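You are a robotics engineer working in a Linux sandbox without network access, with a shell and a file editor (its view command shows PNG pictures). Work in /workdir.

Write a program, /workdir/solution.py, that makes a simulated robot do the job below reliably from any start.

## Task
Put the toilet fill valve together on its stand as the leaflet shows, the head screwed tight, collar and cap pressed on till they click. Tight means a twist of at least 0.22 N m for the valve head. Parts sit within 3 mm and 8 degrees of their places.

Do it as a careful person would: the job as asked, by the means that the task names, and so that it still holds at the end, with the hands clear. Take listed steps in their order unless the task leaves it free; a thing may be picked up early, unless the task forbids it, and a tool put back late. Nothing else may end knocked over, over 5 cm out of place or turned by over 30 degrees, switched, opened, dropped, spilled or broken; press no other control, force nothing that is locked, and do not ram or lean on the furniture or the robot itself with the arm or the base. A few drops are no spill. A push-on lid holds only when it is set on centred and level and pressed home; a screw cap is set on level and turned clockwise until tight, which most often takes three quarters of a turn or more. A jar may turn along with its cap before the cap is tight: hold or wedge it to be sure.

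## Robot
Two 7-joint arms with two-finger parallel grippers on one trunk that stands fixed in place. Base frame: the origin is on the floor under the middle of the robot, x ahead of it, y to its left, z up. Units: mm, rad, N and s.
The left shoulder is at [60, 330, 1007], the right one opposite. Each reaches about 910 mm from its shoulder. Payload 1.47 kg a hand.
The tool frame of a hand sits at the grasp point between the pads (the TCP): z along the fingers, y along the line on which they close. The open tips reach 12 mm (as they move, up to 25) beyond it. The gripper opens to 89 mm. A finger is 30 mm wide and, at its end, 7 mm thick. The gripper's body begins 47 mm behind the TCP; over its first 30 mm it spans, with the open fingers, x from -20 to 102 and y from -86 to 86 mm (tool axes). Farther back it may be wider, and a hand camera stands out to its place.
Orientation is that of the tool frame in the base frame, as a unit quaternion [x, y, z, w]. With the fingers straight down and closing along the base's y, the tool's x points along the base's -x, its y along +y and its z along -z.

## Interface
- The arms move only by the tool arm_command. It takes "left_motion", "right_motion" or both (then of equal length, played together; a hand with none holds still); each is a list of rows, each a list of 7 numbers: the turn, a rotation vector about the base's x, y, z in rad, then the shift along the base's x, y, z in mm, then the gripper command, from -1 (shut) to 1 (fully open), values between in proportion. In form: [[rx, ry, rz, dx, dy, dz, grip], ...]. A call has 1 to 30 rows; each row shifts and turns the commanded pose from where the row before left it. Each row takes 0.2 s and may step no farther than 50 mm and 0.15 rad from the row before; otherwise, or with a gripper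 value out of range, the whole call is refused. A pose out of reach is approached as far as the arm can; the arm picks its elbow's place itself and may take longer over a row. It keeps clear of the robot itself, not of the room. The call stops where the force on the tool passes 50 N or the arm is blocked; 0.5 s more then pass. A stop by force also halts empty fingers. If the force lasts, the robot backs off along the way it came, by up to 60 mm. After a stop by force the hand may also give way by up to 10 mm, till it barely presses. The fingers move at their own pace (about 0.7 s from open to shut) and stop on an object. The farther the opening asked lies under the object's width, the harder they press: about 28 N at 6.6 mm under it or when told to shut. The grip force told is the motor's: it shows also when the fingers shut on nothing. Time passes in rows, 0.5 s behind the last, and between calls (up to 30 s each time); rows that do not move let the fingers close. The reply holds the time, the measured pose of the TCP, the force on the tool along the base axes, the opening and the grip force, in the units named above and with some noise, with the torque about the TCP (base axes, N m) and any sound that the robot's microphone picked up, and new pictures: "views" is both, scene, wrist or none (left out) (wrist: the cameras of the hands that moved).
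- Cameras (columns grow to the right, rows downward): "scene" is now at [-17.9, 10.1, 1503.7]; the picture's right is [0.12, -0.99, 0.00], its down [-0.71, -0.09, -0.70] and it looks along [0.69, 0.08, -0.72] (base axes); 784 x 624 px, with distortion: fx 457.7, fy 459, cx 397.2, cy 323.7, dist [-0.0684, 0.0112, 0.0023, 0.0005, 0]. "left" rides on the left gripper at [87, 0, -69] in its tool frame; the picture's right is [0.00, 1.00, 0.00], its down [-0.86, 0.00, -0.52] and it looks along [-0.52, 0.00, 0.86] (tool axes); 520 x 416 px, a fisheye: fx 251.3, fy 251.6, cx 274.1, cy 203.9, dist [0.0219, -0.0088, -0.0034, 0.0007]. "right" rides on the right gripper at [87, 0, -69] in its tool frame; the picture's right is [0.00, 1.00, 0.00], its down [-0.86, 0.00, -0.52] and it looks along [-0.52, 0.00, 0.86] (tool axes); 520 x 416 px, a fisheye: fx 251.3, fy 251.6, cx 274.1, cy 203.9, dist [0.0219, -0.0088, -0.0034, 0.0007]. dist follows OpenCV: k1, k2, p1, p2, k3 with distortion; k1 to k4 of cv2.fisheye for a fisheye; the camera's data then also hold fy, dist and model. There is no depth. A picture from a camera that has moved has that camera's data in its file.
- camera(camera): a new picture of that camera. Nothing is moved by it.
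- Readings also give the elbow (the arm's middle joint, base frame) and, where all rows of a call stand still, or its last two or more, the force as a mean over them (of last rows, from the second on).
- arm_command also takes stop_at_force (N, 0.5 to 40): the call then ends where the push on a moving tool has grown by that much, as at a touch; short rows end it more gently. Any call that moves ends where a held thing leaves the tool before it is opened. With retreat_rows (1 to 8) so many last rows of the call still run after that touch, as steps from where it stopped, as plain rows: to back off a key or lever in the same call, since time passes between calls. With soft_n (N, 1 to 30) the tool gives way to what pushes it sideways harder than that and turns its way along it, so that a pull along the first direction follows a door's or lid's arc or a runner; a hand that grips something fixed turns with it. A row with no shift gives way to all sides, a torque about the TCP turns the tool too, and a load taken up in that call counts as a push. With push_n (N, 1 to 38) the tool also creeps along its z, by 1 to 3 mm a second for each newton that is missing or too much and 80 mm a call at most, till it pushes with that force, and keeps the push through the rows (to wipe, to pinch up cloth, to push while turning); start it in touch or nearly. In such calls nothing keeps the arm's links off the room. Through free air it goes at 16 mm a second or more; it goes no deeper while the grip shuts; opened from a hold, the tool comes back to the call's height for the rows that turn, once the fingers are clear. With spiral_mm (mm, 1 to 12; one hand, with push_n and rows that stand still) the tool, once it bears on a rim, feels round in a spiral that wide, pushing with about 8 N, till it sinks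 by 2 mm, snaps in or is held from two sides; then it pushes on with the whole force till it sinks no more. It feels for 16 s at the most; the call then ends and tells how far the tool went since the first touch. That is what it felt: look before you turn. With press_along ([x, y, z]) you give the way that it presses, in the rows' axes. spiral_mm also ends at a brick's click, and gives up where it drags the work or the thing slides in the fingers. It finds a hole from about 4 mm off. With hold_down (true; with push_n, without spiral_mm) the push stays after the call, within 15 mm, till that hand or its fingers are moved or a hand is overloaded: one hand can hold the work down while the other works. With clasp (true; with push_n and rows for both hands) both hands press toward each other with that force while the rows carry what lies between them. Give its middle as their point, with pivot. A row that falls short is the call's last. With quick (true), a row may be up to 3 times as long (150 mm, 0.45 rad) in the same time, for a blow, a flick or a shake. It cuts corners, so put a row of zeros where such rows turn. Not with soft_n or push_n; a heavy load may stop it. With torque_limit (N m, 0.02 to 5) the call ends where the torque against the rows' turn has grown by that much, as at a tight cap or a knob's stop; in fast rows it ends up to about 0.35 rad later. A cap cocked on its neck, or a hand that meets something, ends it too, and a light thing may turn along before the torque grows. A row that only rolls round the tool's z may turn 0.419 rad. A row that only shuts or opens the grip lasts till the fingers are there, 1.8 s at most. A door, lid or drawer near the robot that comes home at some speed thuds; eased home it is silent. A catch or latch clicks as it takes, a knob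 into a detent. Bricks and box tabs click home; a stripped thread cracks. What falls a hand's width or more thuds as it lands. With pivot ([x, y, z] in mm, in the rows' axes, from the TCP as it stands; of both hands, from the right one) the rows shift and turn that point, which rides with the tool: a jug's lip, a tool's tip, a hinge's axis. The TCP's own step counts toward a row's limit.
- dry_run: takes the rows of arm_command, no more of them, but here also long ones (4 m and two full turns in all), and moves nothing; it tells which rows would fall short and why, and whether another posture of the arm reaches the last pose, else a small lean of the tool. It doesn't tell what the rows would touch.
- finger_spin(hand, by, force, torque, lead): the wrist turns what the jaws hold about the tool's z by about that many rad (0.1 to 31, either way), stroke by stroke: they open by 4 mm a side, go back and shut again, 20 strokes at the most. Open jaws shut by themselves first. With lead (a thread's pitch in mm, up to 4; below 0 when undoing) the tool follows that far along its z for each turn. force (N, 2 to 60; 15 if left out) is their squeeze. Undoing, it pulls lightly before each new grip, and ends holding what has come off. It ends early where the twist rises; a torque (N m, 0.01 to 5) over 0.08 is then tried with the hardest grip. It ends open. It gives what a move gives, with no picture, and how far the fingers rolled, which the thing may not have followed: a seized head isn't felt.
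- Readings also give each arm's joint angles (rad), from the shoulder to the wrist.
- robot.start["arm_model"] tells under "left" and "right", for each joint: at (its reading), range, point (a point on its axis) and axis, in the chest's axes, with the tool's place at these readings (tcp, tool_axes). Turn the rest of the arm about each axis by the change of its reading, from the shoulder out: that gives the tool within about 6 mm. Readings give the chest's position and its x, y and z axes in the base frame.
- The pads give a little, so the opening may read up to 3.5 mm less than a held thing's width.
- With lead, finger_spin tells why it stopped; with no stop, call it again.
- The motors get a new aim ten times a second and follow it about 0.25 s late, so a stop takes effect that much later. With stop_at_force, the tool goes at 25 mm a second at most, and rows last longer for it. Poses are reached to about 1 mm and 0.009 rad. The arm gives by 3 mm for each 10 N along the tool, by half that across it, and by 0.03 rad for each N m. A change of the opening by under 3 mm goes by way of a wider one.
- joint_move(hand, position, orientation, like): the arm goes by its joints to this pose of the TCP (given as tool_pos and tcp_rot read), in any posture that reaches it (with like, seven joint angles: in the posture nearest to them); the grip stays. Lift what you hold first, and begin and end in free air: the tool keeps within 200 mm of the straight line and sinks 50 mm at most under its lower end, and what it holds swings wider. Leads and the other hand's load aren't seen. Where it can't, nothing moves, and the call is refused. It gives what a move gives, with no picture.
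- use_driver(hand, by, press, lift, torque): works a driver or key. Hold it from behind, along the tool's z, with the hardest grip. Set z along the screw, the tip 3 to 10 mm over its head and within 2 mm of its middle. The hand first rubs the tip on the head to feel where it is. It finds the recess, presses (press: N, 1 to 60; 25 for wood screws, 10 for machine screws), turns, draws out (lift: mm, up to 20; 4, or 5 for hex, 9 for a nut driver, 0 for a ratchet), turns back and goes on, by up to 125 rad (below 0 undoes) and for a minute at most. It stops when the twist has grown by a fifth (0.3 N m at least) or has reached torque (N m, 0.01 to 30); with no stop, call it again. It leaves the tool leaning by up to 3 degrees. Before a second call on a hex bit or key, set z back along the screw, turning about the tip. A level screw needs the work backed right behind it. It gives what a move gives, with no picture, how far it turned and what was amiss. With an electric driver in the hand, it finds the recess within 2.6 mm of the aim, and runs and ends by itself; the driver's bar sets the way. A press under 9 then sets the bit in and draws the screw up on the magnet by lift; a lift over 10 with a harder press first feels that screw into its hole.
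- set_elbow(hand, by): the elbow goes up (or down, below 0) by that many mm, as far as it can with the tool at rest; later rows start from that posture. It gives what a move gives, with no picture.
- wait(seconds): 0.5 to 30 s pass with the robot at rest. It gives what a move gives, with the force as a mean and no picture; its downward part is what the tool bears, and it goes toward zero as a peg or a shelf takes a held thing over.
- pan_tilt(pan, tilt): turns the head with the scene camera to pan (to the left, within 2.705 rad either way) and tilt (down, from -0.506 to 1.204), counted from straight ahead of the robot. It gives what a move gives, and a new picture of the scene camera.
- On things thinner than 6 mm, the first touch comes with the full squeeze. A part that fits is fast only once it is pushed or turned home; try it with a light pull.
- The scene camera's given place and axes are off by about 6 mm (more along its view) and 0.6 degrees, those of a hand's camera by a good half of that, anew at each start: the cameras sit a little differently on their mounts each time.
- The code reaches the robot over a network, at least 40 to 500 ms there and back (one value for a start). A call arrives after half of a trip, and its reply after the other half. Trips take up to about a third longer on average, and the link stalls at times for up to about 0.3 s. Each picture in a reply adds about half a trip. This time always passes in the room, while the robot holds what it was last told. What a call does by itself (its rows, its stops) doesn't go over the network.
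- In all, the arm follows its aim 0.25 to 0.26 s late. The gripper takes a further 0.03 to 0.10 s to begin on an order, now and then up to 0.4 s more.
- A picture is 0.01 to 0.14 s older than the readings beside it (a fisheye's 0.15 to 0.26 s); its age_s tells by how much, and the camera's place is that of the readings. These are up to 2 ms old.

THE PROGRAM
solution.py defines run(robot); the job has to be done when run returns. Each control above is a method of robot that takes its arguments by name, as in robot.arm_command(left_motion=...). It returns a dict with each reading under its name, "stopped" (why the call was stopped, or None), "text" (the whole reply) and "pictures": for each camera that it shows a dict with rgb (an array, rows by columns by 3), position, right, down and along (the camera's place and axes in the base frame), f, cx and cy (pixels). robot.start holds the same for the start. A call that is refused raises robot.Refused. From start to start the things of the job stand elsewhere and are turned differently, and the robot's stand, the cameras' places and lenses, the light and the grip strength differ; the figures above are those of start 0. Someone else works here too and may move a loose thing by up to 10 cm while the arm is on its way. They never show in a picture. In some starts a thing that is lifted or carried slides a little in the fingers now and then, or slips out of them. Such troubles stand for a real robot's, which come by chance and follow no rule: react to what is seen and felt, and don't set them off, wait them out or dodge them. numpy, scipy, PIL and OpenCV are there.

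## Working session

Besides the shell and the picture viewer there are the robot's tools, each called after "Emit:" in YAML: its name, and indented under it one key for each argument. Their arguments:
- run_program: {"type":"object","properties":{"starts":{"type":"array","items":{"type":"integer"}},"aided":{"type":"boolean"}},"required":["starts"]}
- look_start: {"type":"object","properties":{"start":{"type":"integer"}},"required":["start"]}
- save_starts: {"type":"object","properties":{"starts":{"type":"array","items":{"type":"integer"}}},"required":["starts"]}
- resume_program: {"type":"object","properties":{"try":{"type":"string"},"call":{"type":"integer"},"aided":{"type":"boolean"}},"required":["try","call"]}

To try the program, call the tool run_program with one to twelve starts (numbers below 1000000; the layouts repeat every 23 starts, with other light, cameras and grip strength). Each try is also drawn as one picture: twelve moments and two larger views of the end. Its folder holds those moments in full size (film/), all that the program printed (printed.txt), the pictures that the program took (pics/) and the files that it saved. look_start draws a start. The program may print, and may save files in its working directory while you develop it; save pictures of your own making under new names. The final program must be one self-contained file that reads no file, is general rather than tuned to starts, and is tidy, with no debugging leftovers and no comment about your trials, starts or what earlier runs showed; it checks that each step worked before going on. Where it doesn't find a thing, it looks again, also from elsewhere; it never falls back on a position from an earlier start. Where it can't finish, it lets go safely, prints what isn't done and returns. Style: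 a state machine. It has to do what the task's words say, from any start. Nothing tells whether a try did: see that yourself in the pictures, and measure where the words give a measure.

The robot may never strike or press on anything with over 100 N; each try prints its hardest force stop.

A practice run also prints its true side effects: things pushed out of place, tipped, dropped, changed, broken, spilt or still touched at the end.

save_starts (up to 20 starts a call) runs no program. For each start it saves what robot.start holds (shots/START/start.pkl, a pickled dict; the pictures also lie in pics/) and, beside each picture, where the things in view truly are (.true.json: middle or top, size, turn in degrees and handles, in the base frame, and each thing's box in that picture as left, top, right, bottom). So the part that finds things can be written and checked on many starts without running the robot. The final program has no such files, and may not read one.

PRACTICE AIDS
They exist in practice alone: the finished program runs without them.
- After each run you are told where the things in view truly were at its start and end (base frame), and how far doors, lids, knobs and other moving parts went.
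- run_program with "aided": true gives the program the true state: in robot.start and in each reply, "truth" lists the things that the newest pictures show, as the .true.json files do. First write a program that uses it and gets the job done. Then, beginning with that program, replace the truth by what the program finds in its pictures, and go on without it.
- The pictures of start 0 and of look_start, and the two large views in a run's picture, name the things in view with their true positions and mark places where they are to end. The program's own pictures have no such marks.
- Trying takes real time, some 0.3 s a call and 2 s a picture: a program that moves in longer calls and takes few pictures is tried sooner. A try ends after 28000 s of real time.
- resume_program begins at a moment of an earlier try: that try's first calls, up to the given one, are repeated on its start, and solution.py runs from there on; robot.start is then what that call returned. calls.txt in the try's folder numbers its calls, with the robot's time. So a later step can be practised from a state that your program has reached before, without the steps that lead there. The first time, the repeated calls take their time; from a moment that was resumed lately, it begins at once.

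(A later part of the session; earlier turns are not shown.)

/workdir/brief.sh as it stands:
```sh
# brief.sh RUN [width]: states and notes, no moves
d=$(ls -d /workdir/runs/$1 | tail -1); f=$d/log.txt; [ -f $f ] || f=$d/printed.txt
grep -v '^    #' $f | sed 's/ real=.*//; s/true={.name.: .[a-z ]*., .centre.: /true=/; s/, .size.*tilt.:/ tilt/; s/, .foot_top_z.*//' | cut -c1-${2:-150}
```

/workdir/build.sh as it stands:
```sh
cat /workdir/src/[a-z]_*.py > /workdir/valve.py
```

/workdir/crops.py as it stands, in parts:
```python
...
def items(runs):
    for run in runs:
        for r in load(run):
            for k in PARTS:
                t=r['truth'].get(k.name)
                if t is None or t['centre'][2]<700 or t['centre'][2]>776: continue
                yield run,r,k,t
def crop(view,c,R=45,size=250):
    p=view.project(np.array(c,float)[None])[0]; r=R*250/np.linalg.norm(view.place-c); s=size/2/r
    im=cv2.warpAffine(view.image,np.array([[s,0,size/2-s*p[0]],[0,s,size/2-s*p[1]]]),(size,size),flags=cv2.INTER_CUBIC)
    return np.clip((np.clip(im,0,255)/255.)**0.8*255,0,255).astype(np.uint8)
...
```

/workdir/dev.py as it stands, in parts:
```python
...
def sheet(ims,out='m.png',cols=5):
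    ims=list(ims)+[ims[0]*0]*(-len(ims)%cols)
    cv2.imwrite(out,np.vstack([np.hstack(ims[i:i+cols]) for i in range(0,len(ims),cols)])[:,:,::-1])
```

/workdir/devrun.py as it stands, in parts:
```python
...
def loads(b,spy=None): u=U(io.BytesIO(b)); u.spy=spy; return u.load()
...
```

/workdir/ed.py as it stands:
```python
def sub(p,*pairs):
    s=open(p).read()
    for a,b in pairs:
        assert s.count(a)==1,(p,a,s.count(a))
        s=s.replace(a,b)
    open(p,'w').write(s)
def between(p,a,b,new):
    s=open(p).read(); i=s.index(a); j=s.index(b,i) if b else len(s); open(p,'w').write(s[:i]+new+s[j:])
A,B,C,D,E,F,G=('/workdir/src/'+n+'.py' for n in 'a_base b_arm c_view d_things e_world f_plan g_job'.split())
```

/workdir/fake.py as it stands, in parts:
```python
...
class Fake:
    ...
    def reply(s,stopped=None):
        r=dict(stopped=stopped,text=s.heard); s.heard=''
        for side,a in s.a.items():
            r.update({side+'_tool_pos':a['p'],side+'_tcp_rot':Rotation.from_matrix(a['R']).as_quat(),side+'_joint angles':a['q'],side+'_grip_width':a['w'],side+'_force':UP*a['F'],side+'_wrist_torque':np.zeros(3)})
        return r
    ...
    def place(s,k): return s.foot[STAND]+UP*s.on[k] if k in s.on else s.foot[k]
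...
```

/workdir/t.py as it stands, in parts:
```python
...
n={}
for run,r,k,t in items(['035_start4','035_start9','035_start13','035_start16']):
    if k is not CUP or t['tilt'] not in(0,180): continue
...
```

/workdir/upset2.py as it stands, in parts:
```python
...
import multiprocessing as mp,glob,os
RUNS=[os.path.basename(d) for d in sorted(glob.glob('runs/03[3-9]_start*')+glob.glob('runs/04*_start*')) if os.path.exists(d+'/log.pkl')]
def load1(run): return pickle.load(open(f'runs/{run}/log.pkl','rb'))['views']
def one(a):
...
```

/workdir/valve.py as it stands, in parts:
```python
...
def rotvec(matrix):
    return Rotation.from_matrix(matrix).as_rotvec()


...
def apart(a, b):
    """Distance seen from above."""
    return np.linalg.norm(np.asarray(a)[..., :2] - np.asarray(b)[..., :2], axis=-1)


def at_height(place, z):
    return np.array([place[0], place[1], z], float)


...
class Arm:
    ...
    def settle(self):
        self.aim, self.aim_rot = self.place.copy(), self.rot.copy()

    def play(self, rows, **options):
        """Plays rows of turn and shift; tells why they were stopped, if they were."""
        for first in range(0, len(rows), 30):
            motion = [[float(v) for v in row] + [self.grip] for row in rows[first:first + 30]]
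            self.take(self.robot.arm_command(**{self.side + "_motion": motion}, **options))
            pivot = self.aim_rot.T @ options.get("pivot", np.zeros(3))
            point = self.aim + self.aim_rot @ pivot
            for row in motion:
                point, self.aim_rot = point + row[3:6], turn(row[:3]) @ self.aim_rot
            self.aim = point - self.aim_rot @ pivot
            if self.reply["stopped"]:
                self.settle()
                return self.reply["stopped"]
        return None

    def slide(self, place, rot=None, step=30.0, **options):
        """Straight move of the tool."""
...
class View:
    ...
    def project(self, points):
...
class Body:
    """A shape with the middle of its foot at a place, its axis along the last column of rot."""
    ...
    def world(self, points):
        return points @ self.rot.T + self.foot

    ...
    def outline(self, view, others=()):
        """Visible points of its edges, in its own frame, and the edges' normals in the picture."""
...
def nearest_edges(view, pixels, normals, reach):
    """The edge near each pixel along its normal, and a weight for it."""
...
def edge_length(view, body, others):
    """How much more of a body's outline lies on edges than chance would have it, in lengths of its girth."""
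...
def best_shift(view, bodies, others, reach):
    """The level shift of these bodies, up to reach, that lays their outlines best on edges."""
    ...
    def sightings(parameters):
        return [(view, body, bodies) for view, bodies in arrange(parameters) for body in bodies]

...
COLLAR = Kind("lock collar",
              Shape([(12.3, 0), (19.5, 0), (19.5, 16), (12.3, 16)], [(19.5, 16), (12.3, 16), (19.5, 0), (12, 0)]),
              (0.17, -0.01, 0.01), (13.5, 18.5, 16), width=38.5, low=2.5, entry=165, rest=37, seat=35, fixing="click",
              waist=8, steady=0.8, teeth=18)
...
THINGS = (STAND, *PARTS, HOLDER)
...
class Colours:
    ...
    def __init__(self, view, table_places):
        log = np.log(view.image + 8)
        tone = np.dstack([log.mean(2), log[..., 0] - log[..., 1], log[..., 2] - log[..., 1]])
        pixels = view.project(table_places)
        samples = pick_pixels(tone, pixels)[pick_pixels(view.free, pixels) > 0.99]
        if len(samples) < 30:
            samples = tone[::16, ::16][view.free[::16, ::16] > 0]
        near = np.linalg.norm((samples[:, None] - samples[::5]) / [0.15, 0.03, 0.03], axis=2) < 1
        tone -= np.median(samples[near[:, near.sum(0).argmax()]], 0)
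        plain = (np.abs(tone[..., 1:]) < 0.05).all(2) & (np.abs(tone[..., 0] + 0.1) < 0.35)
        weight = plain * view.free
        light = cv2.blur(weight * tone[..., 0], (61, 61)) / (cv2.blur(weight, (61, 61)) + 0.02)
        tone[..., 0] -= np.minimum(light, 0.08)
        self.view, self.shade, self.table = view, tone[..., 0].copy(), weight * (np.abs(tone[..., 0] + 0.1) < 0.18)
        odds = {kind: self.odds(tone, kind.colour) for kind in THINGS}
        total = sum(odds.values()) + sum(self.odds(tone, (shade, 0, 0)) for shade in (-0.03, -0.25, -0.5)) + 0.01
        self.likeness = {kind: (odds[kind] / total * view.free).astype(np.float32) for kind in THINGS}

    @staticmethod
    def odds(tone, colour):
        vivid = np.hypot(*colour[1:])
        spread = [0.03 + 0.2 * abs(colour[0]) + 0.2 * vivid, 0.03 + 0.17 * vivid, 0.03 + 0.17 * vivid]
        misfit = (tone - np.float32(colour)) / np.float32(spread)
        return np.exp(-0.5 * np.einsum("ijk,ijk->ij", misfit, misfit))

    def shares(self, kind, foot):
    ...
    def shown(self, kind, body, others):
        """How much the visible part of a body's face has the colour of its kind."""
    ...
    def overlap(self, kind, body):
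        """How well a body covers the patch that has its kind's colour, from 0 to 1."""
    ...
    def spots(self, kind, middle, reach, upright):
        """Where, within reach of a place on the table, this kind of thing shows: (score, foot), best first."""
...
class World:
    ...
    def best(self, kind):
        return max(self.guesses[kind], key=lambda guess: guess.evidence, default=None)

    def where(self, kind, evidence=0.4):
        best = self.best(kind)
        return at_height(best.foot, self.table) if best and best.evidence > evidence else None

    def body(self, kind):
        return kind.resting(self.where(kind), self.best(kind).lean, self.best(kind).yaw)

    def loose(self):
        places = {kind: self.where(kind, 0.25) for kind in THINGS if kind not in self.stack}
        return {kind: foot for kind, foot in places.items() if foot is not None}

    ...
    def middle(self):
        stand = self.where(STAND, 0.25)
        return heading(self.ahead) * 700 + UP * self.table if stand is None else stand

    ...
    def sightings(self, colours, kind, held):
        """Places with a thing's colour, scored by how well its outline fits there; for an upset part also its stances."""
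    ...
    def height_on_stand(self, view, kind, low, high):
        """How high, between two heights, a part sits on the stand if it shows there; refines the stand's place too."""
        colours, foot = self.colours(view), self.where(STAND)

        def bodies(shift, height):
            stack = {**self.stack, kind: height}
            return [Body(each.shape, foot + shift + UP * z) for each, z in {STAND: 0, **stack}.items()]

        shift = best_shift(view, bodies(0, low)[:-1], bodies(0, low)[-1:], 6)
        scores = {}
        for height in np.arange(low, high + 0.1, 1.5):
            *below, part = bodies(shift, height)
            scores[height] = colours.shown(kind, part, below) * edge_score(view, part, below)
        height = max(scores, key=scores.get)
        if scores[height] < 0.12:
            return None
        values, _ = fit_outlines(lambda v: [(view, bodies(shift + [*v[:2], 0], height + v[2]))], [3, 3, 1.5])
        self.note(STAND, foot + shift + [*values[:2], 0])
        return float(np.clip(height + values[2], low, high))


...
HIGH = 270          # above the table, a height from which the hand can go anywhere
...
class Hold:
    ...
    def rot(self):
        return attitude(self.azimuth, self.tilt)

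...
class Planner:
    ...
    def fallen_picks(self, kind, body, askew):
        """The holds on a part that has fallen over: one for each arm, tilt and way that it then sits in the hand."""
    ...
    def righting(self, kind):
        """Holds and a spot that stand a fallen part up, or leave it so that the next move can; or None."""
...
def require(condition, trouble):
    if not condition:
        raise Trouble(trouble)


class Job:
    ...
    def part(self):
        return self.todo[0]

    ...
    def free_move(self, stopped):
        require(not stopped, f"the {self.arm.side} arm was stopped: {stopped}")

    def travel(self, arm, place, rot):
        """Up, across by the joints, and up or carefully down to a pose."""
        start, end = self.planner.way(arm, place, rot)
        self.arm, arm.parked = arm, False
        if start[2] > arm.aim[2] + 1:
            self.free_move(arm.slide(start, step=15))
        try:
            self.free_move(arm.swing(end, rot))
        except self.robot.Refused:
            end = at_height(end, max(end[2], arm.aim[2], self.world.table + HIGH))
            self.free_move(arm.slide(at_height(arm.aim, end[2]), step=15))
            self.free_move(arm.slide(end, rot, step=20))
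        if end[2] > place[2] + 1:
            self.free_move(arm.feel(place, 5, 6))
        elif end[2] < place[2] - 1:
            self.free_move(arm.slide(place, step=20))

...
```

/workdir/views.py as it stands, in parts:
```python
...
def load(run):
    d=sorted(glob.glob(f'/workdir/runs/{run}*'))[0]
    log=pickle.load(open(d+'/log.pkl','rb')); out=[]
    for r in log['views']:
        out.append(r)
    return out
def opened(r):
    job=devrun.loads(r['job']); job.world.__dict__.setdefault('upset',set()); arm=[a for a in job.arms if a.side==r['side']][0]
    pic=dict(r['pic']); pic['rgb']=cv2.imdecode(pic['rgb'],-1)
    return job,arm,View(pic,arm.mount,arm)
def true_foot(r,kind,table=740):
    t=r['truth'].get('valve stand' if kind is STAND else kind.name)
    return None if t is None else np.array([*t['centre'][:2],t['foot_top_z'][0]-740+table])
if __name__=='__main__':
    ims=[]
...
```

```bash
cd /workdir; export OMP_NUM_THREADS=1; cat views.py; cat > hs.py <<'EOF'
"""scores of the wide search on the stand: true and false"""
from views import *
import multiprocessing as mp,glob,os
RUNS=[os.path.basename(d) for d in sorted(glob.glob('runs/03[3-9]_start*')) if os.path.exists(d+'/log.pkl')]
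def scores(W,view,kind,low,high):
    colours,foot=W.colours(view),W.where(STAND)
    def bodies(shift,height):
        stack={**W.stack,kind:height}
        return [Body(each.shape,foot+shift+UP*z) for each,z in {STAND:0,**stack}.items()]
    shift=best_shift(view,bodies(0,low)[:-1],bodies(0,low)[-1:],6); out=[]
    for h in np.arange(low,high+0.1,1.5):
        *below,part=bodies(shift,h)
        pts,nor=part.outline(view,below)
        if len(pts)<12: continue
        w=nearest_edges(view,view.project(part.world(pts)),nor,1.5)[1]; outer=np.hypot(pts[:,0],pts[:,1])>0.75*kind.shape.radius
        out.append((h,colours.shown(kind,part,below),w.mean(),w[outer].mean() if outer.any() else 0,edge_length(view,part,below),colours.overlap(kind,part)))
    return np.array(out)
def one(run):
    out=[]; cnt=0
    for r in pickle.load(open(f'runs/{run}/log.pkl','rb'))['views']:
        if r['state'] not in('inspect',): continue
        job,arm,view=opened(r); W=job.world
        if W.where(STAND) is None: continue
        cnt+=1
        if cnt>12: break
        k=job.part; W.stack.pop(k,None); t=r['truth'].get(k.name); s=r['truth'].get('valve stand')
        on=t is not None and s is not None and apart(t['centre'],s['centre'])<8
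        out.append((run,r['n'],k.name,on,t['centre'][2]-740-k.shape.height/2 if on else 0,scores(W,view,k,k.seat,k.entry+3)))
        i=PARTS.index(k)
        if on and i<6 and not run.startswith('035'):
            W.stack[k]=k.seat if k is not HEAD else 158; k2=PARTS[i+1]
            out.append((run,r['n'],k2.name,False,0,scores(W,view,k2,k2.seat,k2.entry+3)))
    return out
if __name__=='__main__':
    with mp.Pool(2) as p: R=sum(p.map(one,RUNS,1),[])
    pickle.dump(R,open('/tmp/hs.pkl','wb'))
EOF
time python hs.py; python - <<'EOF'
import pickle,numpy as np
R=pickle.load(open('/tmp/hs.pkl','rb'))
np.set_printoptions(precision=2,suppress=True,linewidth=200)
for name in ['cone washer','lock collar','float cup','inlet filter','valve head','valve seal','valve cap']:
    for lab,f in (('shown*edge',lambda s:s[:,1]*s[:,2]),('shown*outer',lambda s:s[:,1]*s[:,3])):
        T=sorted(f(s).max() for r,n,k,on,h,s in R if k==name and on and len(s)); F=sorted((f(s).max() for r,n,k,on,h,s in R if k==name and not on and len(s)),reverse=True)
        print(name,lab,'true',np.array(T[:8]),'false',np.array(F[:6]),len(F))
EOF
```

```text
from dev import *
import devrun,glob
def load(run):
    d=sorted(glob.glob(f'/workdir/runs/{run}*'))[0]
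    log=pickle.load(open(d+'/log.pkl','rb')); out=[]
    for r in log['views']:
        out.append(r)
    return out
def opened(r):
    job=devrun.loads(r['job']); job.world.__dict__.setdefault('upset',set()); arm=[a for a in job.arms if a.side==r['side']][0]
    pic=dict(r['pic']); pic['rgb']=cv2.imdecode(pic['rgb'],-1)
    return job,arm,View(pic,arm.mount,arm)
def true_foot(r,kind,table=740):
    t=r['truth'].get('valve stand' if kind is STAND else kind.name)
    return None if t is None else np.array([*t['centre'][:2],t['foot_top_z'][0]-740+table])
if __name__=='__main__':
    ims=[]
    for r in load(sys.argv[1]):
        if r['state'] not in sys.argv[2].split(','): continue
        job,arm,view=opened(r); W=job.world
        f=true_foot(r,STAND,W.table)
        bodies=W.stack_bodies(f if f is not None else W.where(STAND))+([arm.carried()] if arm.load else [])
        if r['state'] in('grasp','approach'): bodies=[Body(job.part.shape,W.where(job.part))]
        im=draw(view,bodies,size=420); cv2.putText(im,f"{r['n']} {r['state']}",(5,20),0,0.6,(255,255,0),2); ims.append(im)
    sheet(ims,cols=min(len(ims),int(sys.argv[3]) if len(sys.argv)>3 else 3))
cone washer shown*edge true [0.62 0.62 0.64 0.72] false [0.04 0.04 0.04 0.04 0.04 0.03] 9
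cone washer shown*outer true [0.62 0.62 0.63 0.72] false [0.03 0.03 0.03 0.02 0.02 0.02] 9
lock collar shown*edge true [0.39 0.54 0.57 0.61] false [0.19 0.18 0.18 0.18 0.18 0.18] 41
lock collar shown*outer true [0.37 0.5  0.53 0.57] false [0.16 0.15 0.15 0.14 0.14 0.14] 41
float cup shown*edge true [0.75 0.77 0.77 0.8 ] false [0. 0. 0. 0. 0. 0.] 9
float cup shown*outer true [0.74 0.75 0.78 0.79] false [0. 0. 0. 0. 0. 0.] 9
inlet filter shown*edge true [0.83 0.89 0.92 0.95] false [0. 0. 0. 0. 0. 0.] 16
inlet filter shown*outer true [0.83 0.89 0.92 0.95] false [0. 0. 0. 0. 0. 0.] 16
valve head shown*edge true [0.5  0.53 0.53 0.54] false [0.05 0.04 0.02 0.01 0.01 0.  ] 9
valve head shown*outer true [0.47 0.5  0.52 0.52] false [0.03 0.03 0.02 0.01 0.01 0.  ] 9
valve seal shown*edge true [0.92 0.95 0.97 0.99] false [0. 0. 0. 0. 0. 0.] 28
valve seal shown*outer true [0.97 0.98 0.98 0.99] false [0. 0. 0. 0. 0. 0.] 28
valve cap shown*edge true [0.92 0.93 0.94 0.96] false [0.04 0.03 0.02 0.02 0.01 0.01] 9
valve cap shown*outer true [0.92 0.93 0.94 0.96] false [0.04 0.03 0.02 0.02 0.01 0.01] 9
real	0m32.638s
user	0m58.473s
sys	0m1.273s
```

```bash
cd /workdir; export OMP_NUM_THREADS=1; python crops.py collar 90,180,14,0 420 3 035_start1/ 035_start9 035_start7 035_start5 2>&1 | tail -3; ls -la m.png
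```

```text
    log=pickle.load(open(d+'/log.pkl','rb')); out=[]
                    ~~~~^^^^^^^^^^^^^^^^^^^
NotADirectoryError: [Errno 20] Not a directory: '/workdir/runs/035_start1/calls.txt/log.pkl'
-rw-r--r-- 1 agent agent 1051459 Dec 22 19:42 m.png
```

```bash
cd /workdir; export OMP_NUM_THREADS=1; python crops.py collar 90,180,14 420 4 035_start1 035_start9 035_start7 035_start5 2>&1 | tail -3; ls -la m.png
```

```text
-rw-r--r-- 1 agent agent 1267196 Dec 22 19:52 m.png
```

View /workdir/m.png

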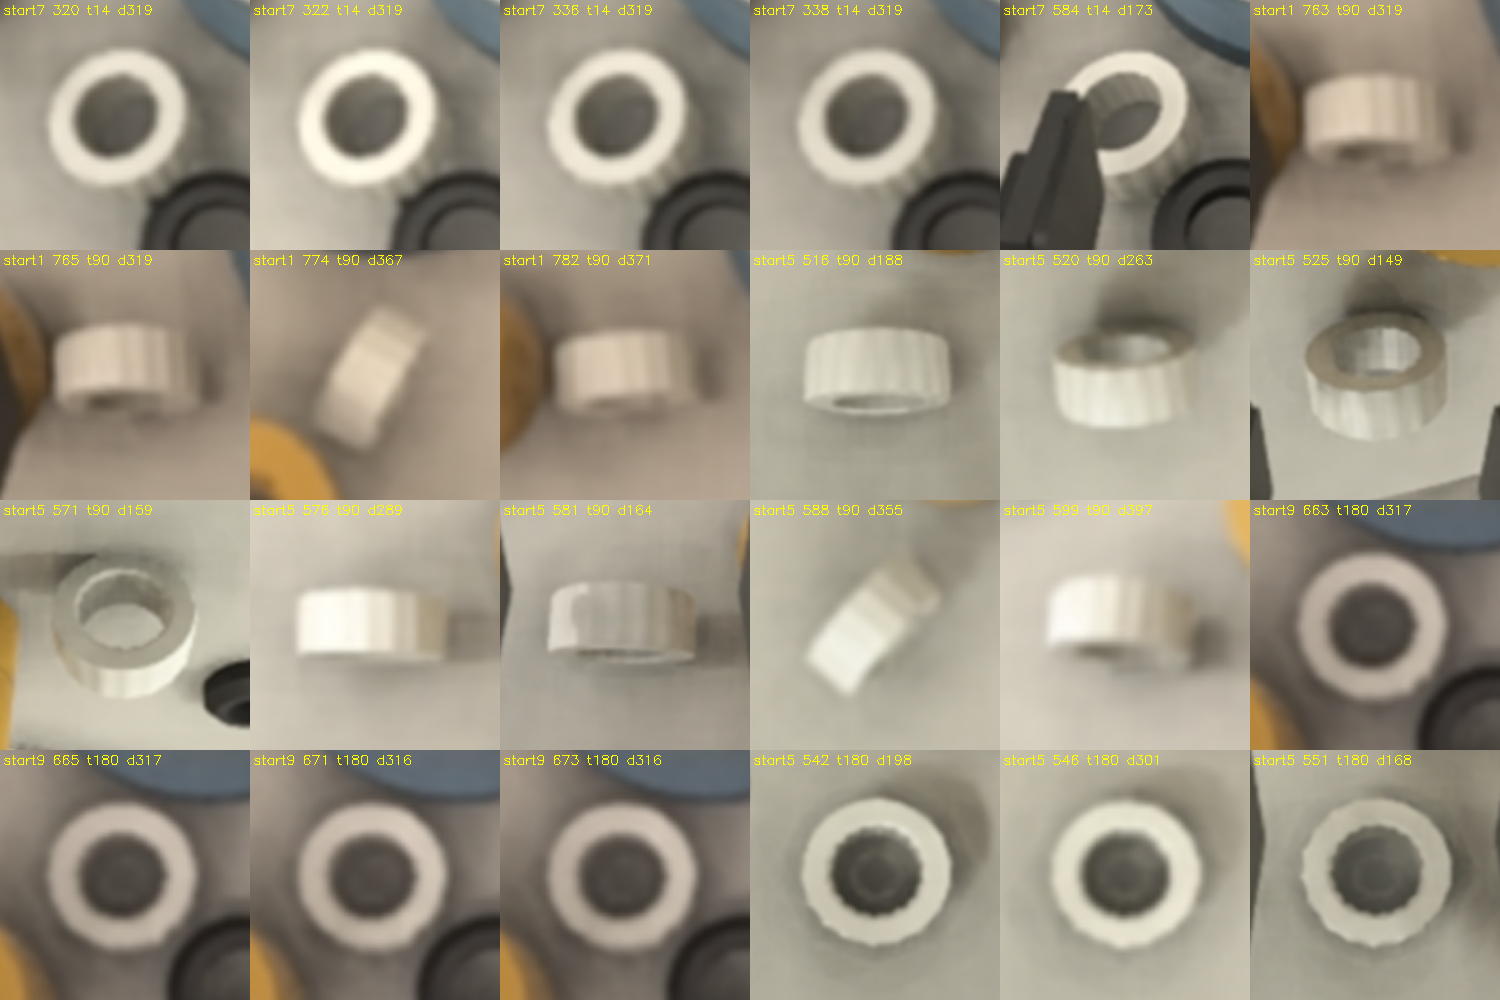

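```bash
cd /workdir; export OMP_NUM_THREADS=1; cat > likes.py <<'EOF'
from crops import *
import copy
def show(pairs,kind):
    ims=[]
    for run,ns in pairs:
        V={r['n']:r for r in pickle.load(open(f'runs/{run}/log.pkl','rb'))['views']}
        for n in ns:
            r=V[n]; job,arm,view=opened(r); col=job.world.colours(view); c=np.array(r['truth'][kind.name]['centre'])
            sp=[(round(s,2),round(float(apart(f,c)))) for s,f in col.spots(kind,job.world.middle(),560,False)]
            print(run,n,sp)
            for img in (view.image,np.dstack([col.likeness[kind]]*3)*255,np.dstack([np.clip(col.shade*400+128,0,255)]*3)):
                v=copy.copy(view); v.image=img.astype(np.float32); im=crop(v,c,60,160); cv2.putText(im,f"{n}",(3,14),0,0.45,(255,255,0),1); ims.append(im)
    sheet(ims,cols=9)
show([('035_start1',[763,774,782]),('035_start5',[496,516,520,525,571,576,581,588,599]),('035_start9',[663,671]),('035_start16',[439,913])],COLLAR)
EOF
python likes.py
```

```text
035_start1 763 [(0.67, 48), (0.67, 109), (0.67, 147), (0.63, 336)]
035_start1 774 [(0.74, 158), (0.68, 105), (0.66, 51), (0.61, 154)]
035_start1 782 [(0.75, 109), (0.64, 54), (0.61, 158), (0.59, 148)]
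035_start5 496 [(0.54, 795), (0.47, 641), (0.43, 99), (0.39, 756)]
035_start5 516 [(0.59, 246), (0.57, 302), (0.57, 284), (0.56, 227)]
035_start5 520 [(0.62, 57), (0.54, 307), (0.52, 306), (0.52, 236)]
035_start5 525 [(0.52, 39), (0.4, 122), (0.33, 277), (0.32, 141)]
035_start5 571 [(0.55, 149), (0.53, 61), (0.49, 210), (0.48, 32)]
035_start5 576 [(0.6, 213), (0.57, 53), (0.57, 314), (0.57, 231)]
035_start5 581 [(0.62, 287), (0.6, 224), (0.59, 299), (0.51, 255)]
035_start5 588 [(0.64, 107), (0.62, 177), (0.57, 69), (0.54, 304)]
035_start5 599 [(0.68, 300), (0.59, 109), (0.55, 131), (0.55, 176)]
035_start9 663 [(0.64, 159), (0.63, 119), (0.62, 179), (0.57, 276)]
035_start9 671 [(0.63, 119), (0.63, 159), (0.61, 179), (0.56, 274)]
035_start16 439 [(0.62, 433), (0.54, 116), (0.52, 92), (0.52, 483)]
035_start16 913 [(0.59, 183), (0.47, 125), (0.39, 358), (0.31, 226)]
```

View /workdir/m.png

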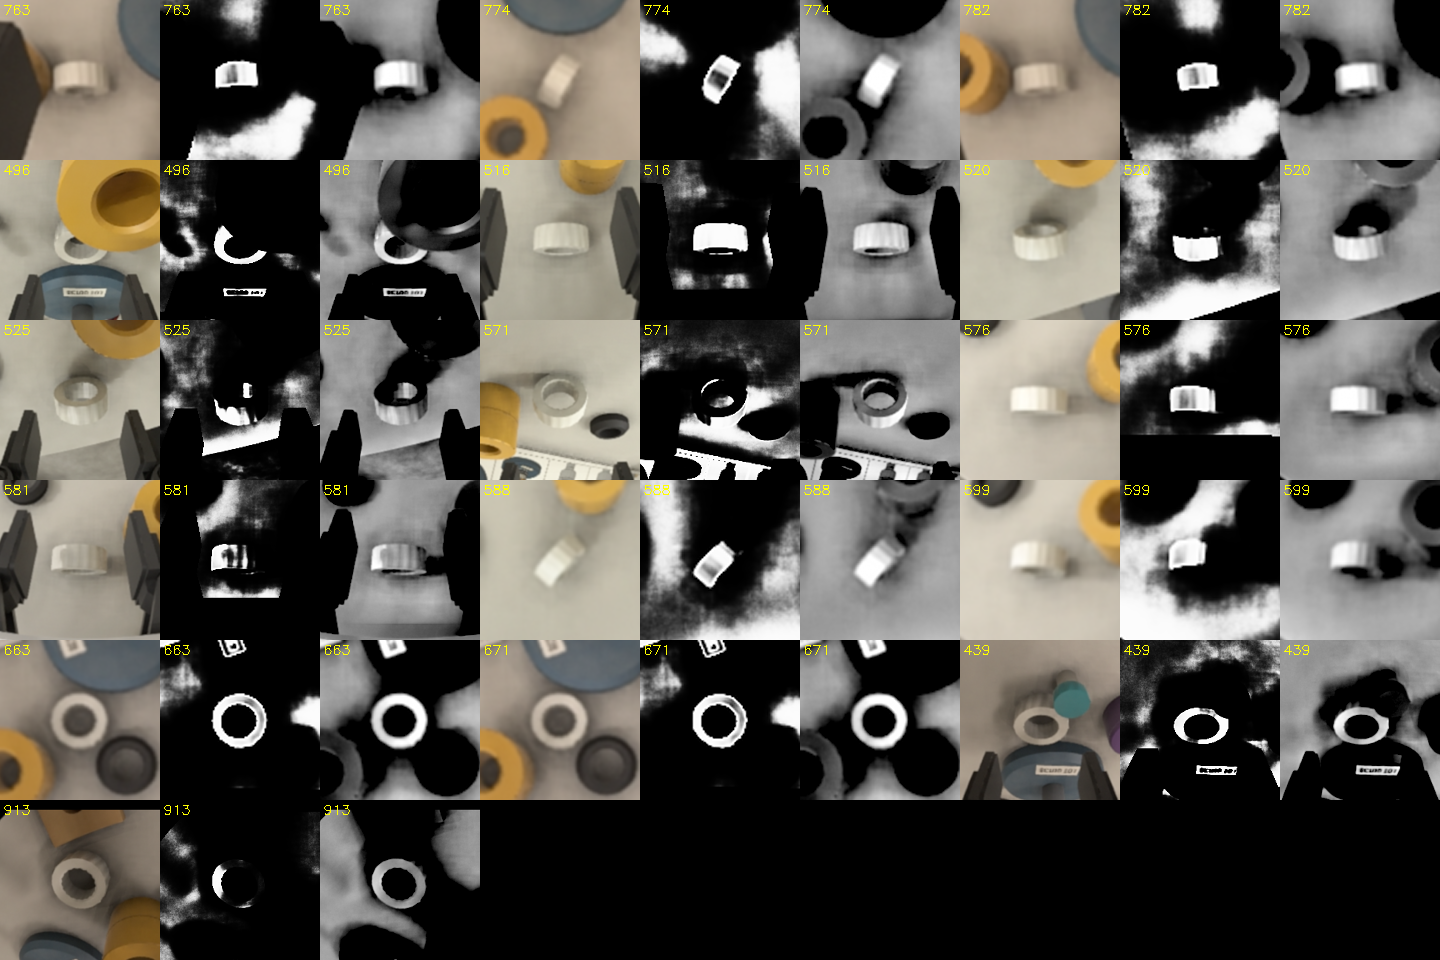

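```bash
cd /workdir; export OMP_NUM_THREADS=1; cp -r src src_v4; python - <<'EOF'
from ed import *
# ---- moves that fall short
sub(B,("""            if self.reply["stopped"]:
                self.settle()
                return self.reply["stopped"]
        return None

    def slide""","""            if stopped := self.reply["stopped"] or self.fallen_short():
                self.settle()
                return stopped
        return None

    def fallen_short(self):
        off = np.linalg.norm(self.aim - self.place) > 10 + 1.2 * np.linalg.norm(self.force)
        return "out of reach" if off or np.linalg.norm(rotvec(self.aim_rot @ self.rot.T)) > 0.15 else None

    def slide"""),
("""        if self.reply["stopped"]:
            self.settle()
        return self.reply["stopped"]
""","""        if stopped := self.reply["stopped"] or self.fallen_short():
            self.settle()
        return stopped
"""))
sub(G,("""            end = at_height(end, max(end[2], arm.aim[2], self.world.table + HIGH))
            self.free_move(arm.slide(at_height(arm.aim, end[2]), step=15))
            self.free_move(arm.slide(end, rot, step=20))
""","""            arm.slide(at_height(arm.aim, max(end[2], arm.aim[2], self.world.table + HIGH)), step=15)
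            require(arm.aim[2] > end[2] - 10, f"no way for the {arm.side} arm")
            end = at_height(end, arm.aim[2])
            self.free_move(arm.slide(end, rot, step=20))
"""))
# ---- the wide search on the stand
sub(E,("if scores[height] < 0.12:","if scores[height] < (0.12 if high - low < 6 else 0.27):"))
# ---- the pale part
sub(D,("""        self.likeness = {kind: (odds[kind] / total * view.free).astype(np.float32) for kind in THINGS}
""","""        self.likeness = {kind: (odds[kind] / total * view.free).astype(np.float32) for kind in THINGS}
        self.likeness[COLLAR] = self.paleness(tone, int(26 * view.focal[0] / max(view.place[2] - table_places[0, 2], 120)))

    def paleness(self, tone, width):
        \"\"\"Where something of the table's hue and less than a width across is brighter than the table round it.\"\"\"
        ground = cv2.morphologyEx(self.shade, cv2.MORPH_OPEN, cv2.getStructuringElement(cv2.MORPH_ELLIPSE, (width, width)))
        hue = np.exp(-0.5 * (np.linalg.norm(tone[..., 1:], axis=2) / 0.07) ** 4)
        return np.clip((self.shade - np.maximum(ground, -0.05) - 0.04) / 0.08, 0, 1) * hue * self.view.free
"""),
("""[(19.5, 16), (12.3, 16), (19.5, 0), (12, 0)]""","""[(19.5, 16), (12.2, 16), (19.5, 0), (12.2, 0)]"""))
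EOF
sh build.sh; python likes.py
```

```text
035_start1 763 [(0.65, 336), (0.61, 472), (0.55, 8), (0.51, 420)]
035_start1 774 [(0.59, 486), (0.57, 2), (0.38, 165), (0.31, 267)]
035_start1 782 [(0.57, 497), (0.53, 4), (0.52, 339), (0.49, 194)]
035_start5 496 [(0.49, 798), (0.49, 662), (0.46, 758), (0.43, 48)]
035_start5 516 [(0.6, 286), (0.6, 5), (0.59, 290), (0.59, 376)]
035_start5 520 [(0.8, 305), (0.55, 7), (0.52, 191), (0.46, 424)]
035_start5 525 [(0.55, 38), (0.47, 118), (0.38, 125), (0.32, 120)]
035_start5 571 [(0.54, 149), (0.52, 61), (0.49, 81), (0.49, 210)]
035_start5 576 [(0.5, 7), (0.42, 406), (0.39, 231), (0.39, 184)]
035_start5 581 [(0.72, 299), (0.63, 287), (0.62, 224), (0.52, 182)]
035_start5 588 [(0.51, 5), (0.38, 324), (0.38, 358), (0.37, 159)]
035_start5 599 [(0.68, 300), (0.44, 181), (0.43, 157), (0.41, 309)]
035_start9 663 [(0.51, 1), (0.51, 102), (0.39, 108), (0.37, 356)]
035_start9 671 [(0.51, 1), (0.51, 102), (0.38, 355), (0.34, 293)]
035_start16 439 [(0.61, 433), (0.53, 116), (0.52, 483), (0.51, 178)]
035_start16 913 [(0.76, 183), (0.47, 125), (0.41, 358), (0.36, 226)]
```

View /workdir/m.png

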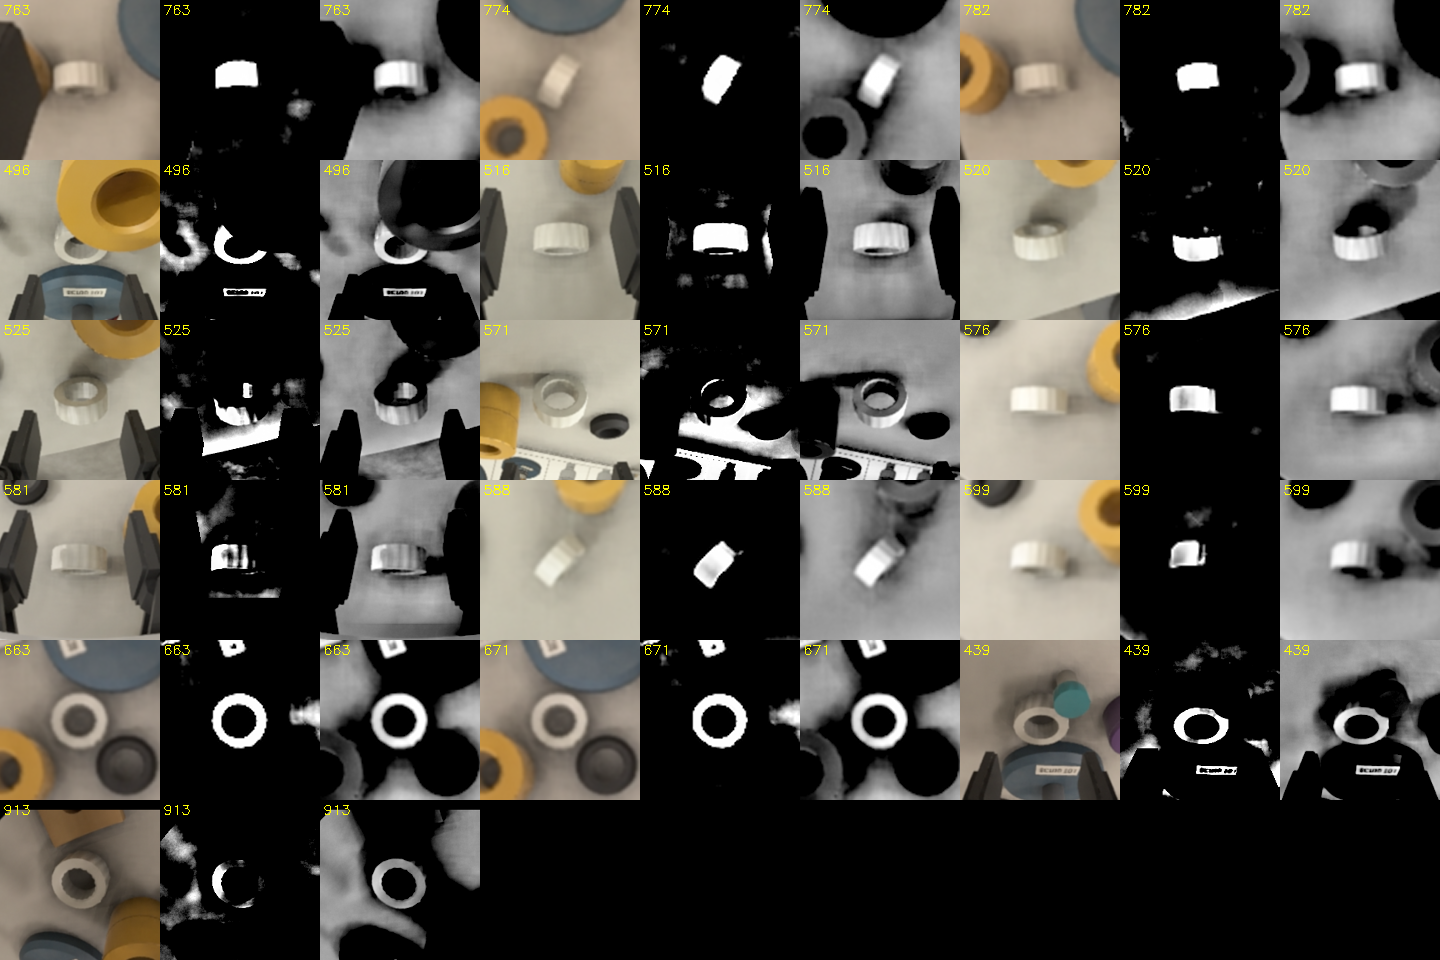

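```bash
cd /workdir; export OMP_NUM_THREADS=1; cat > t.py <<'EOF'
from crops import *
V={r['n']:r for r in pickle.load(open('runs/035_start4/log.pkl','rb'))['views']}
ims=[]
for n in [k for k in V if 788<=k<=827]:
    r=V[n]; job,arm,view=opened(r); W=job.world; g=W.best(WASHER)
    print(n,r['state'],r['truth'].get('cone washer'),g and (g.foot,g.lean,g.yaw))
    if g:
        col=W.colours(view); S=W.sightings(col,WASHER,()); print('   ',[(round(s[0],2),s[1].round(),np.round([s[2][0][0],s[2][1][0],max(x[0] for x in s[2][2:])],2)) for s in S])
        ims.append(crop(view,g.foot,70,300))
sheet(ims,cols=5)
EOF
python t.py; sh brief.sh 035_start5 140 | sed -n 80,100p;  sh brief.sh 035_start13 140 | sed -n 250,265p
```

```text
788 review None None
790 inspect None None
796 approach None (array([684.77, -17.36, 738.74]), 3.141592653589793, np.float64(-0.0006246657994834888))
    [(np.float64(0.93), array([685., -18., 739.]), array([0.86, 1.48, 0.7 ]))]
801 grasp None (array([684.83, -18.34, 738.74]), 3.141592653589793, np.float64(-0.002808190312665166))
    []
808 search None (array([670.9 , -23.26, 738.74]), 0.0, 0.0)
    [(np.float64(0.88), array([684., -17., 739.]), array([1.17, 1.72, 1.23]))]
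811 search None (array([683.64, -17.09, 738.74]), 3.141592653589793, np.float64(-0.004967665329601698))
    [(np.float64(0.9), array([685., -18., 739.]), array([1.87, 1.89, 0.6 ]))]
821 approach None (array([684.94, -17.82, 738.74]), 3.141592653589793, np.float64(0.00421488288976407))
    [(np.float64(0.93), array([685., -18., 739.]), array([0.9 , 1.53, 0.83]))]
826 grasp None (array([684.68, -18.42, 738.74]), 3.141592653589793, np.float64(-0.0006644863095762549))
    []
   plan valve seal right tilt=0.85 az=0.95->0.57 cost=12.5+1.5 spot=[ 678.96 -130.62  739.  ]
== grasp [valve seal] call 87 t=153
   observe seal*:1.6/6
Setback: the valve seal is not in the fingers as it should be.
== recover [valve seal] call 97 t=173
== put_aside [valve seal] call 99 t=175
== set_down [valve seal] call 99 t=175
   REFUSED joint_move it found no way there; nothing moved
      [truth] moved filter holder [595.0, -115.0, 748.0] -> [590.0, -121.0, 748.0] tilt 0
   observe stand*:2.0/1 washer:2.0/4 collar:2.0/1 cup:2.0/1 filter*:2.0/4 head:2.0/1 cap*:2.0/3 holder*:2.0/1
      [truth] moved valve seal [674.0, -128.0, 846.0] -> [708.0, -67.0, 749.0] tilt 121
   observe seal*:0.5/7
== choose [valve seal] call 114 t=206
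Setback: the valve seal is out of reach.
== recover [valve seal] call 114 t=206
== review [valve seal] call 116 t=213
   observe stand*:2.0/1
== inspect [valve seal] call 122 t=222
   height_on_stand valve seal None stand err=[-1.1  0.4 -0.5] tilt=0 true=[708.0, -67.0, 749.0] tilt 121
   observe stand*:2.0/1 washer*:2.0/5 collar*:2.0/2 cup*:2.0/2 filter*:2.0/1 head*:2.0/1 seal*:0.5/5 cap:2.0/3 holder*:2.0/3
== choose [valve seal] call 124 t=224
   observe seal*:2.0/1
== offer [valve seal] call 468 t=1083
DRILL drop valve seal [640.8   7.4 978. ] stand [704.48 -82.95 738.61]
Setback: the valve seal is not in the fingers as it should be.
== recover [valve seal] call 473 t=1090
== review [valve seal] call 476 t=1094
      [truth] moved valve seal [566.0, -16.0, 749.0] -> [666.0, -22.0, 749.0] tilt 121
   observe stand*:2.0/1
== inspect [valve seal] call 480 t=1098
   height_on_stand valve seal None stand err=[ 0.1  1.1 -0.9] tilt=0 true=[666.0, -22.0, 749.0] tilt 121
   observe stand*:2.0/1 washer*:2.0/1 collar*:2.0/1 cup:2.0/2 filter*:2.0/1 head*:2.0/2 seal*:0.8/5 cap:2.0/1 holder*:2.0/10
== choose [valve seal] call 482 t=1100
Setback: the valve seal is out of reach.
== recover [valve seal] call 482 t=1100
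== review [valve seal] call 483 t=1112
   observe stand*:2.0/1
```

View /workdir/m.png

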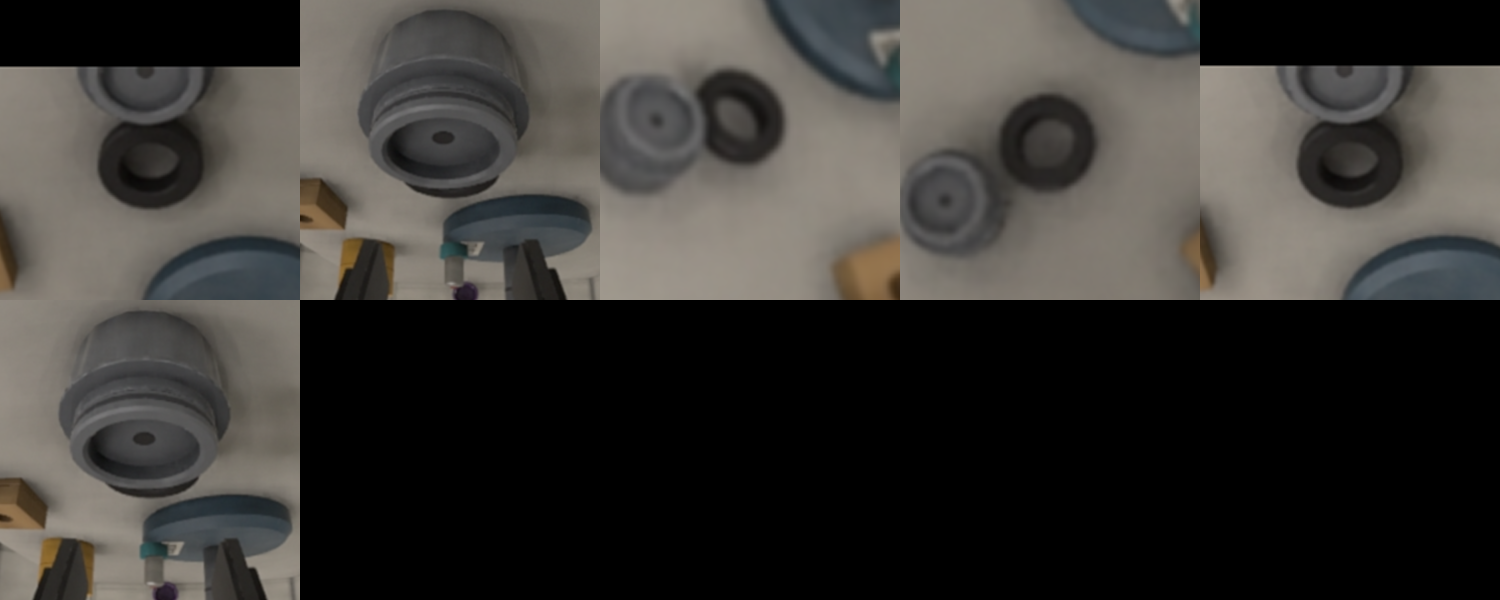

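```bash
cd /workdir; export OMP_NUM_THREADS=1; cat > t.py <<'EOF'
from crops import *
import time
for run,n in (('035_start5',114),('035_start13',482),('035_start4',None)):
    log=pickle.load(open(f'runs/{run}/log.pkl','rb'))
    if n is None:
        n=[k for k,(name,b) in log['states'].items() if name=='choose' and devrun.loads(b).part is FILTER][3]
    job=devrun.loads(log['states'][n][1]); W=job.world; P=job.planner; k=job.part; b=W.body(k)
    print(run,n,k.name,'at',W.where(k),'axis',b.rot[:,2].round(2),{x.name:(f[:2]-W.where(k)[:2]).round() for x,f in W.loose().items() if apart(f,W.where(k))<130})
    for askew in (False,True):
        t=time.time(); print(askew,[(w.arm.side[0],w.tilt,round(w.azimuth,2),round(w.cost,1),round(w.width)) for w in P.fallen_picks(k,b,askew)],time.time()-t)
    t=time.time(); r=P.righting(k); print(r and [(w.arm.side,w.tilt,w.azimuth) for w in r[:2]],time.time()-t)
EOF
python t.py
```

```text
035_start5 114 valve seal at [714.7  -66.45 739.  ] axis [-0.81  0.3  -0.51] {'stand': array([-53.,  53.]), 'inlet filter': array([41.,  1.]), 'valve seal': array([0., 0.])}
False [] 0.23065567016601562
True [] 0.7703104019165039
None 0.9203689098358154
035_start13 482 valve seal at [660.71 -21.69 738.61] axis [ 0.86  0.05 -0.51] {'stand': array([ 43., -61.]), 'lock collar': array([-34.,  16.]), 'inlet filter': array([-89., -80.]), 'valve head': array([25., 56.]), 'valve seal': array([0., 0.]), 'valve cap': array([-34., 115.])}
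False [] 0.21155118942260742
True [] 0.7315108776092529
None 0.9104137420654297
035_start4 563 inlet filter at [ 688.75 -113.91  738.74] axis [ 0.  0. -1.] {'stand': array([49., -4.]), 'inlet filter': array([0., 0.]), 'filter holder': array([-90.,  54.])}
False [] 0.721484899520874
True [] 0.7171649932861328
None 1.4388799667358398
```

```bash
cd /workdir; for d in runs/02[6-9]_* runs/03[0-5]_*; do [ -f $d/log.txt ] && awk -v d=$(basename $d) '/^== /{st=$2" "$3" "$4} /DRILL drop/{drill=1} /left the tool; the commanded pose is now the measured|not in the fingers|has moved in the fingers/{ if($0~/^Setback/){ if(!drill){print d, st, substr($0,10,60); want=1}; drill=0} } /\[truth\] moved/{if(want){print "        ",$0; want=0}}' $d/log.txt; done | cut -c1-150
```

```text
028_start10 offer [inlet filter] the left arm was stopped: stopped (left hand): the held thin
               [truth] moved inlet filter [715.0, -75.0, 755.0] -> [370.0, 106.0, 9.0] tilt 79
028_start12 lower [cone washer] the cone washer is not in the fingers as it should be.
               [truth] moved cone washer [574.0, -181.0, 932.0] -> [671.0, -154.0, 767.0] tilt 0
028_start14 offer [valve cap] the valve cap has moved in the fingers.
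028_start6 set_down [cone washer] the left arm was stopped: stopped (left hand): the held thin
               [truth] moved cone washer [615.0, -25.0, 932.0] -> [700.0, -78.0, 767.0] tilt 0
034_start10 grasp [inlet filter] the inlet filter is not in the fingers as it should be.
               [truth] moved inlet filter [715.0, -75.0, 755.0] -> [721.0, -77.0, 749.0] tilt 79
034_start17 lower [cone washer] the cone washer is not in the fingers as it should be.
               [truth] moved cone washer [639.0, 63.0, 931.0] -> [697.0, -16.0, 767.0] tilt 0
035_start1 grasp [inlet filter] the inlet filter is not in the fingers as it should be.
               [truth] moved inlet filter [619.0, 9.0, 749.0] -> [653.0, -17.0, 749.0] tilt 79
035_start1 set_down [inlet filter] the inlet filter is not in the fingers as it should be.
               [truth] moved inlet filter [628.0, 5.0, 823.0] -> [648.0, 25.0, 749.0] tilt 79
035_start1 offer [inlet filter] the inlet filter is not in the fingers as it should be.
               [truth] moved inlet filter [630.0, 5.0, 815.0] -> [588.0, 31.0, 754.0] tilt 180
035_start19 set_down [lock collar] the lock collar is not in the fingers as it should be.
               [truth] moved valve cap [441.0, -670.0, 754.0] -> [469.0, -381.0, 754.0] tilt 0
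035_start4 approach [valve head] the right arm was stopped: stopped (right hand): the held th
               [truth] moved valve stand [697.0, 83.0, 822.0] -> [738.0, -119.0, 822.0] tilt 0
035_start5 grasp [valve seal] the valve seal is not in the fingers as it should be.
               [truth] moved filter holder [595.0, -115.0, 748.0] -> [590.0, -121.0, 748.0] tilt 0
035_start9 grasp [valve cap] the valve cap is not in the fingers as it should be.
               [truth] moved valve cap [608.0, 15.0, 764.0] -> [551.0, -26.0, 754.0] tilt 0
035_start9 offer [valve seal] the valve seal is not in the fingers as it should be.
```

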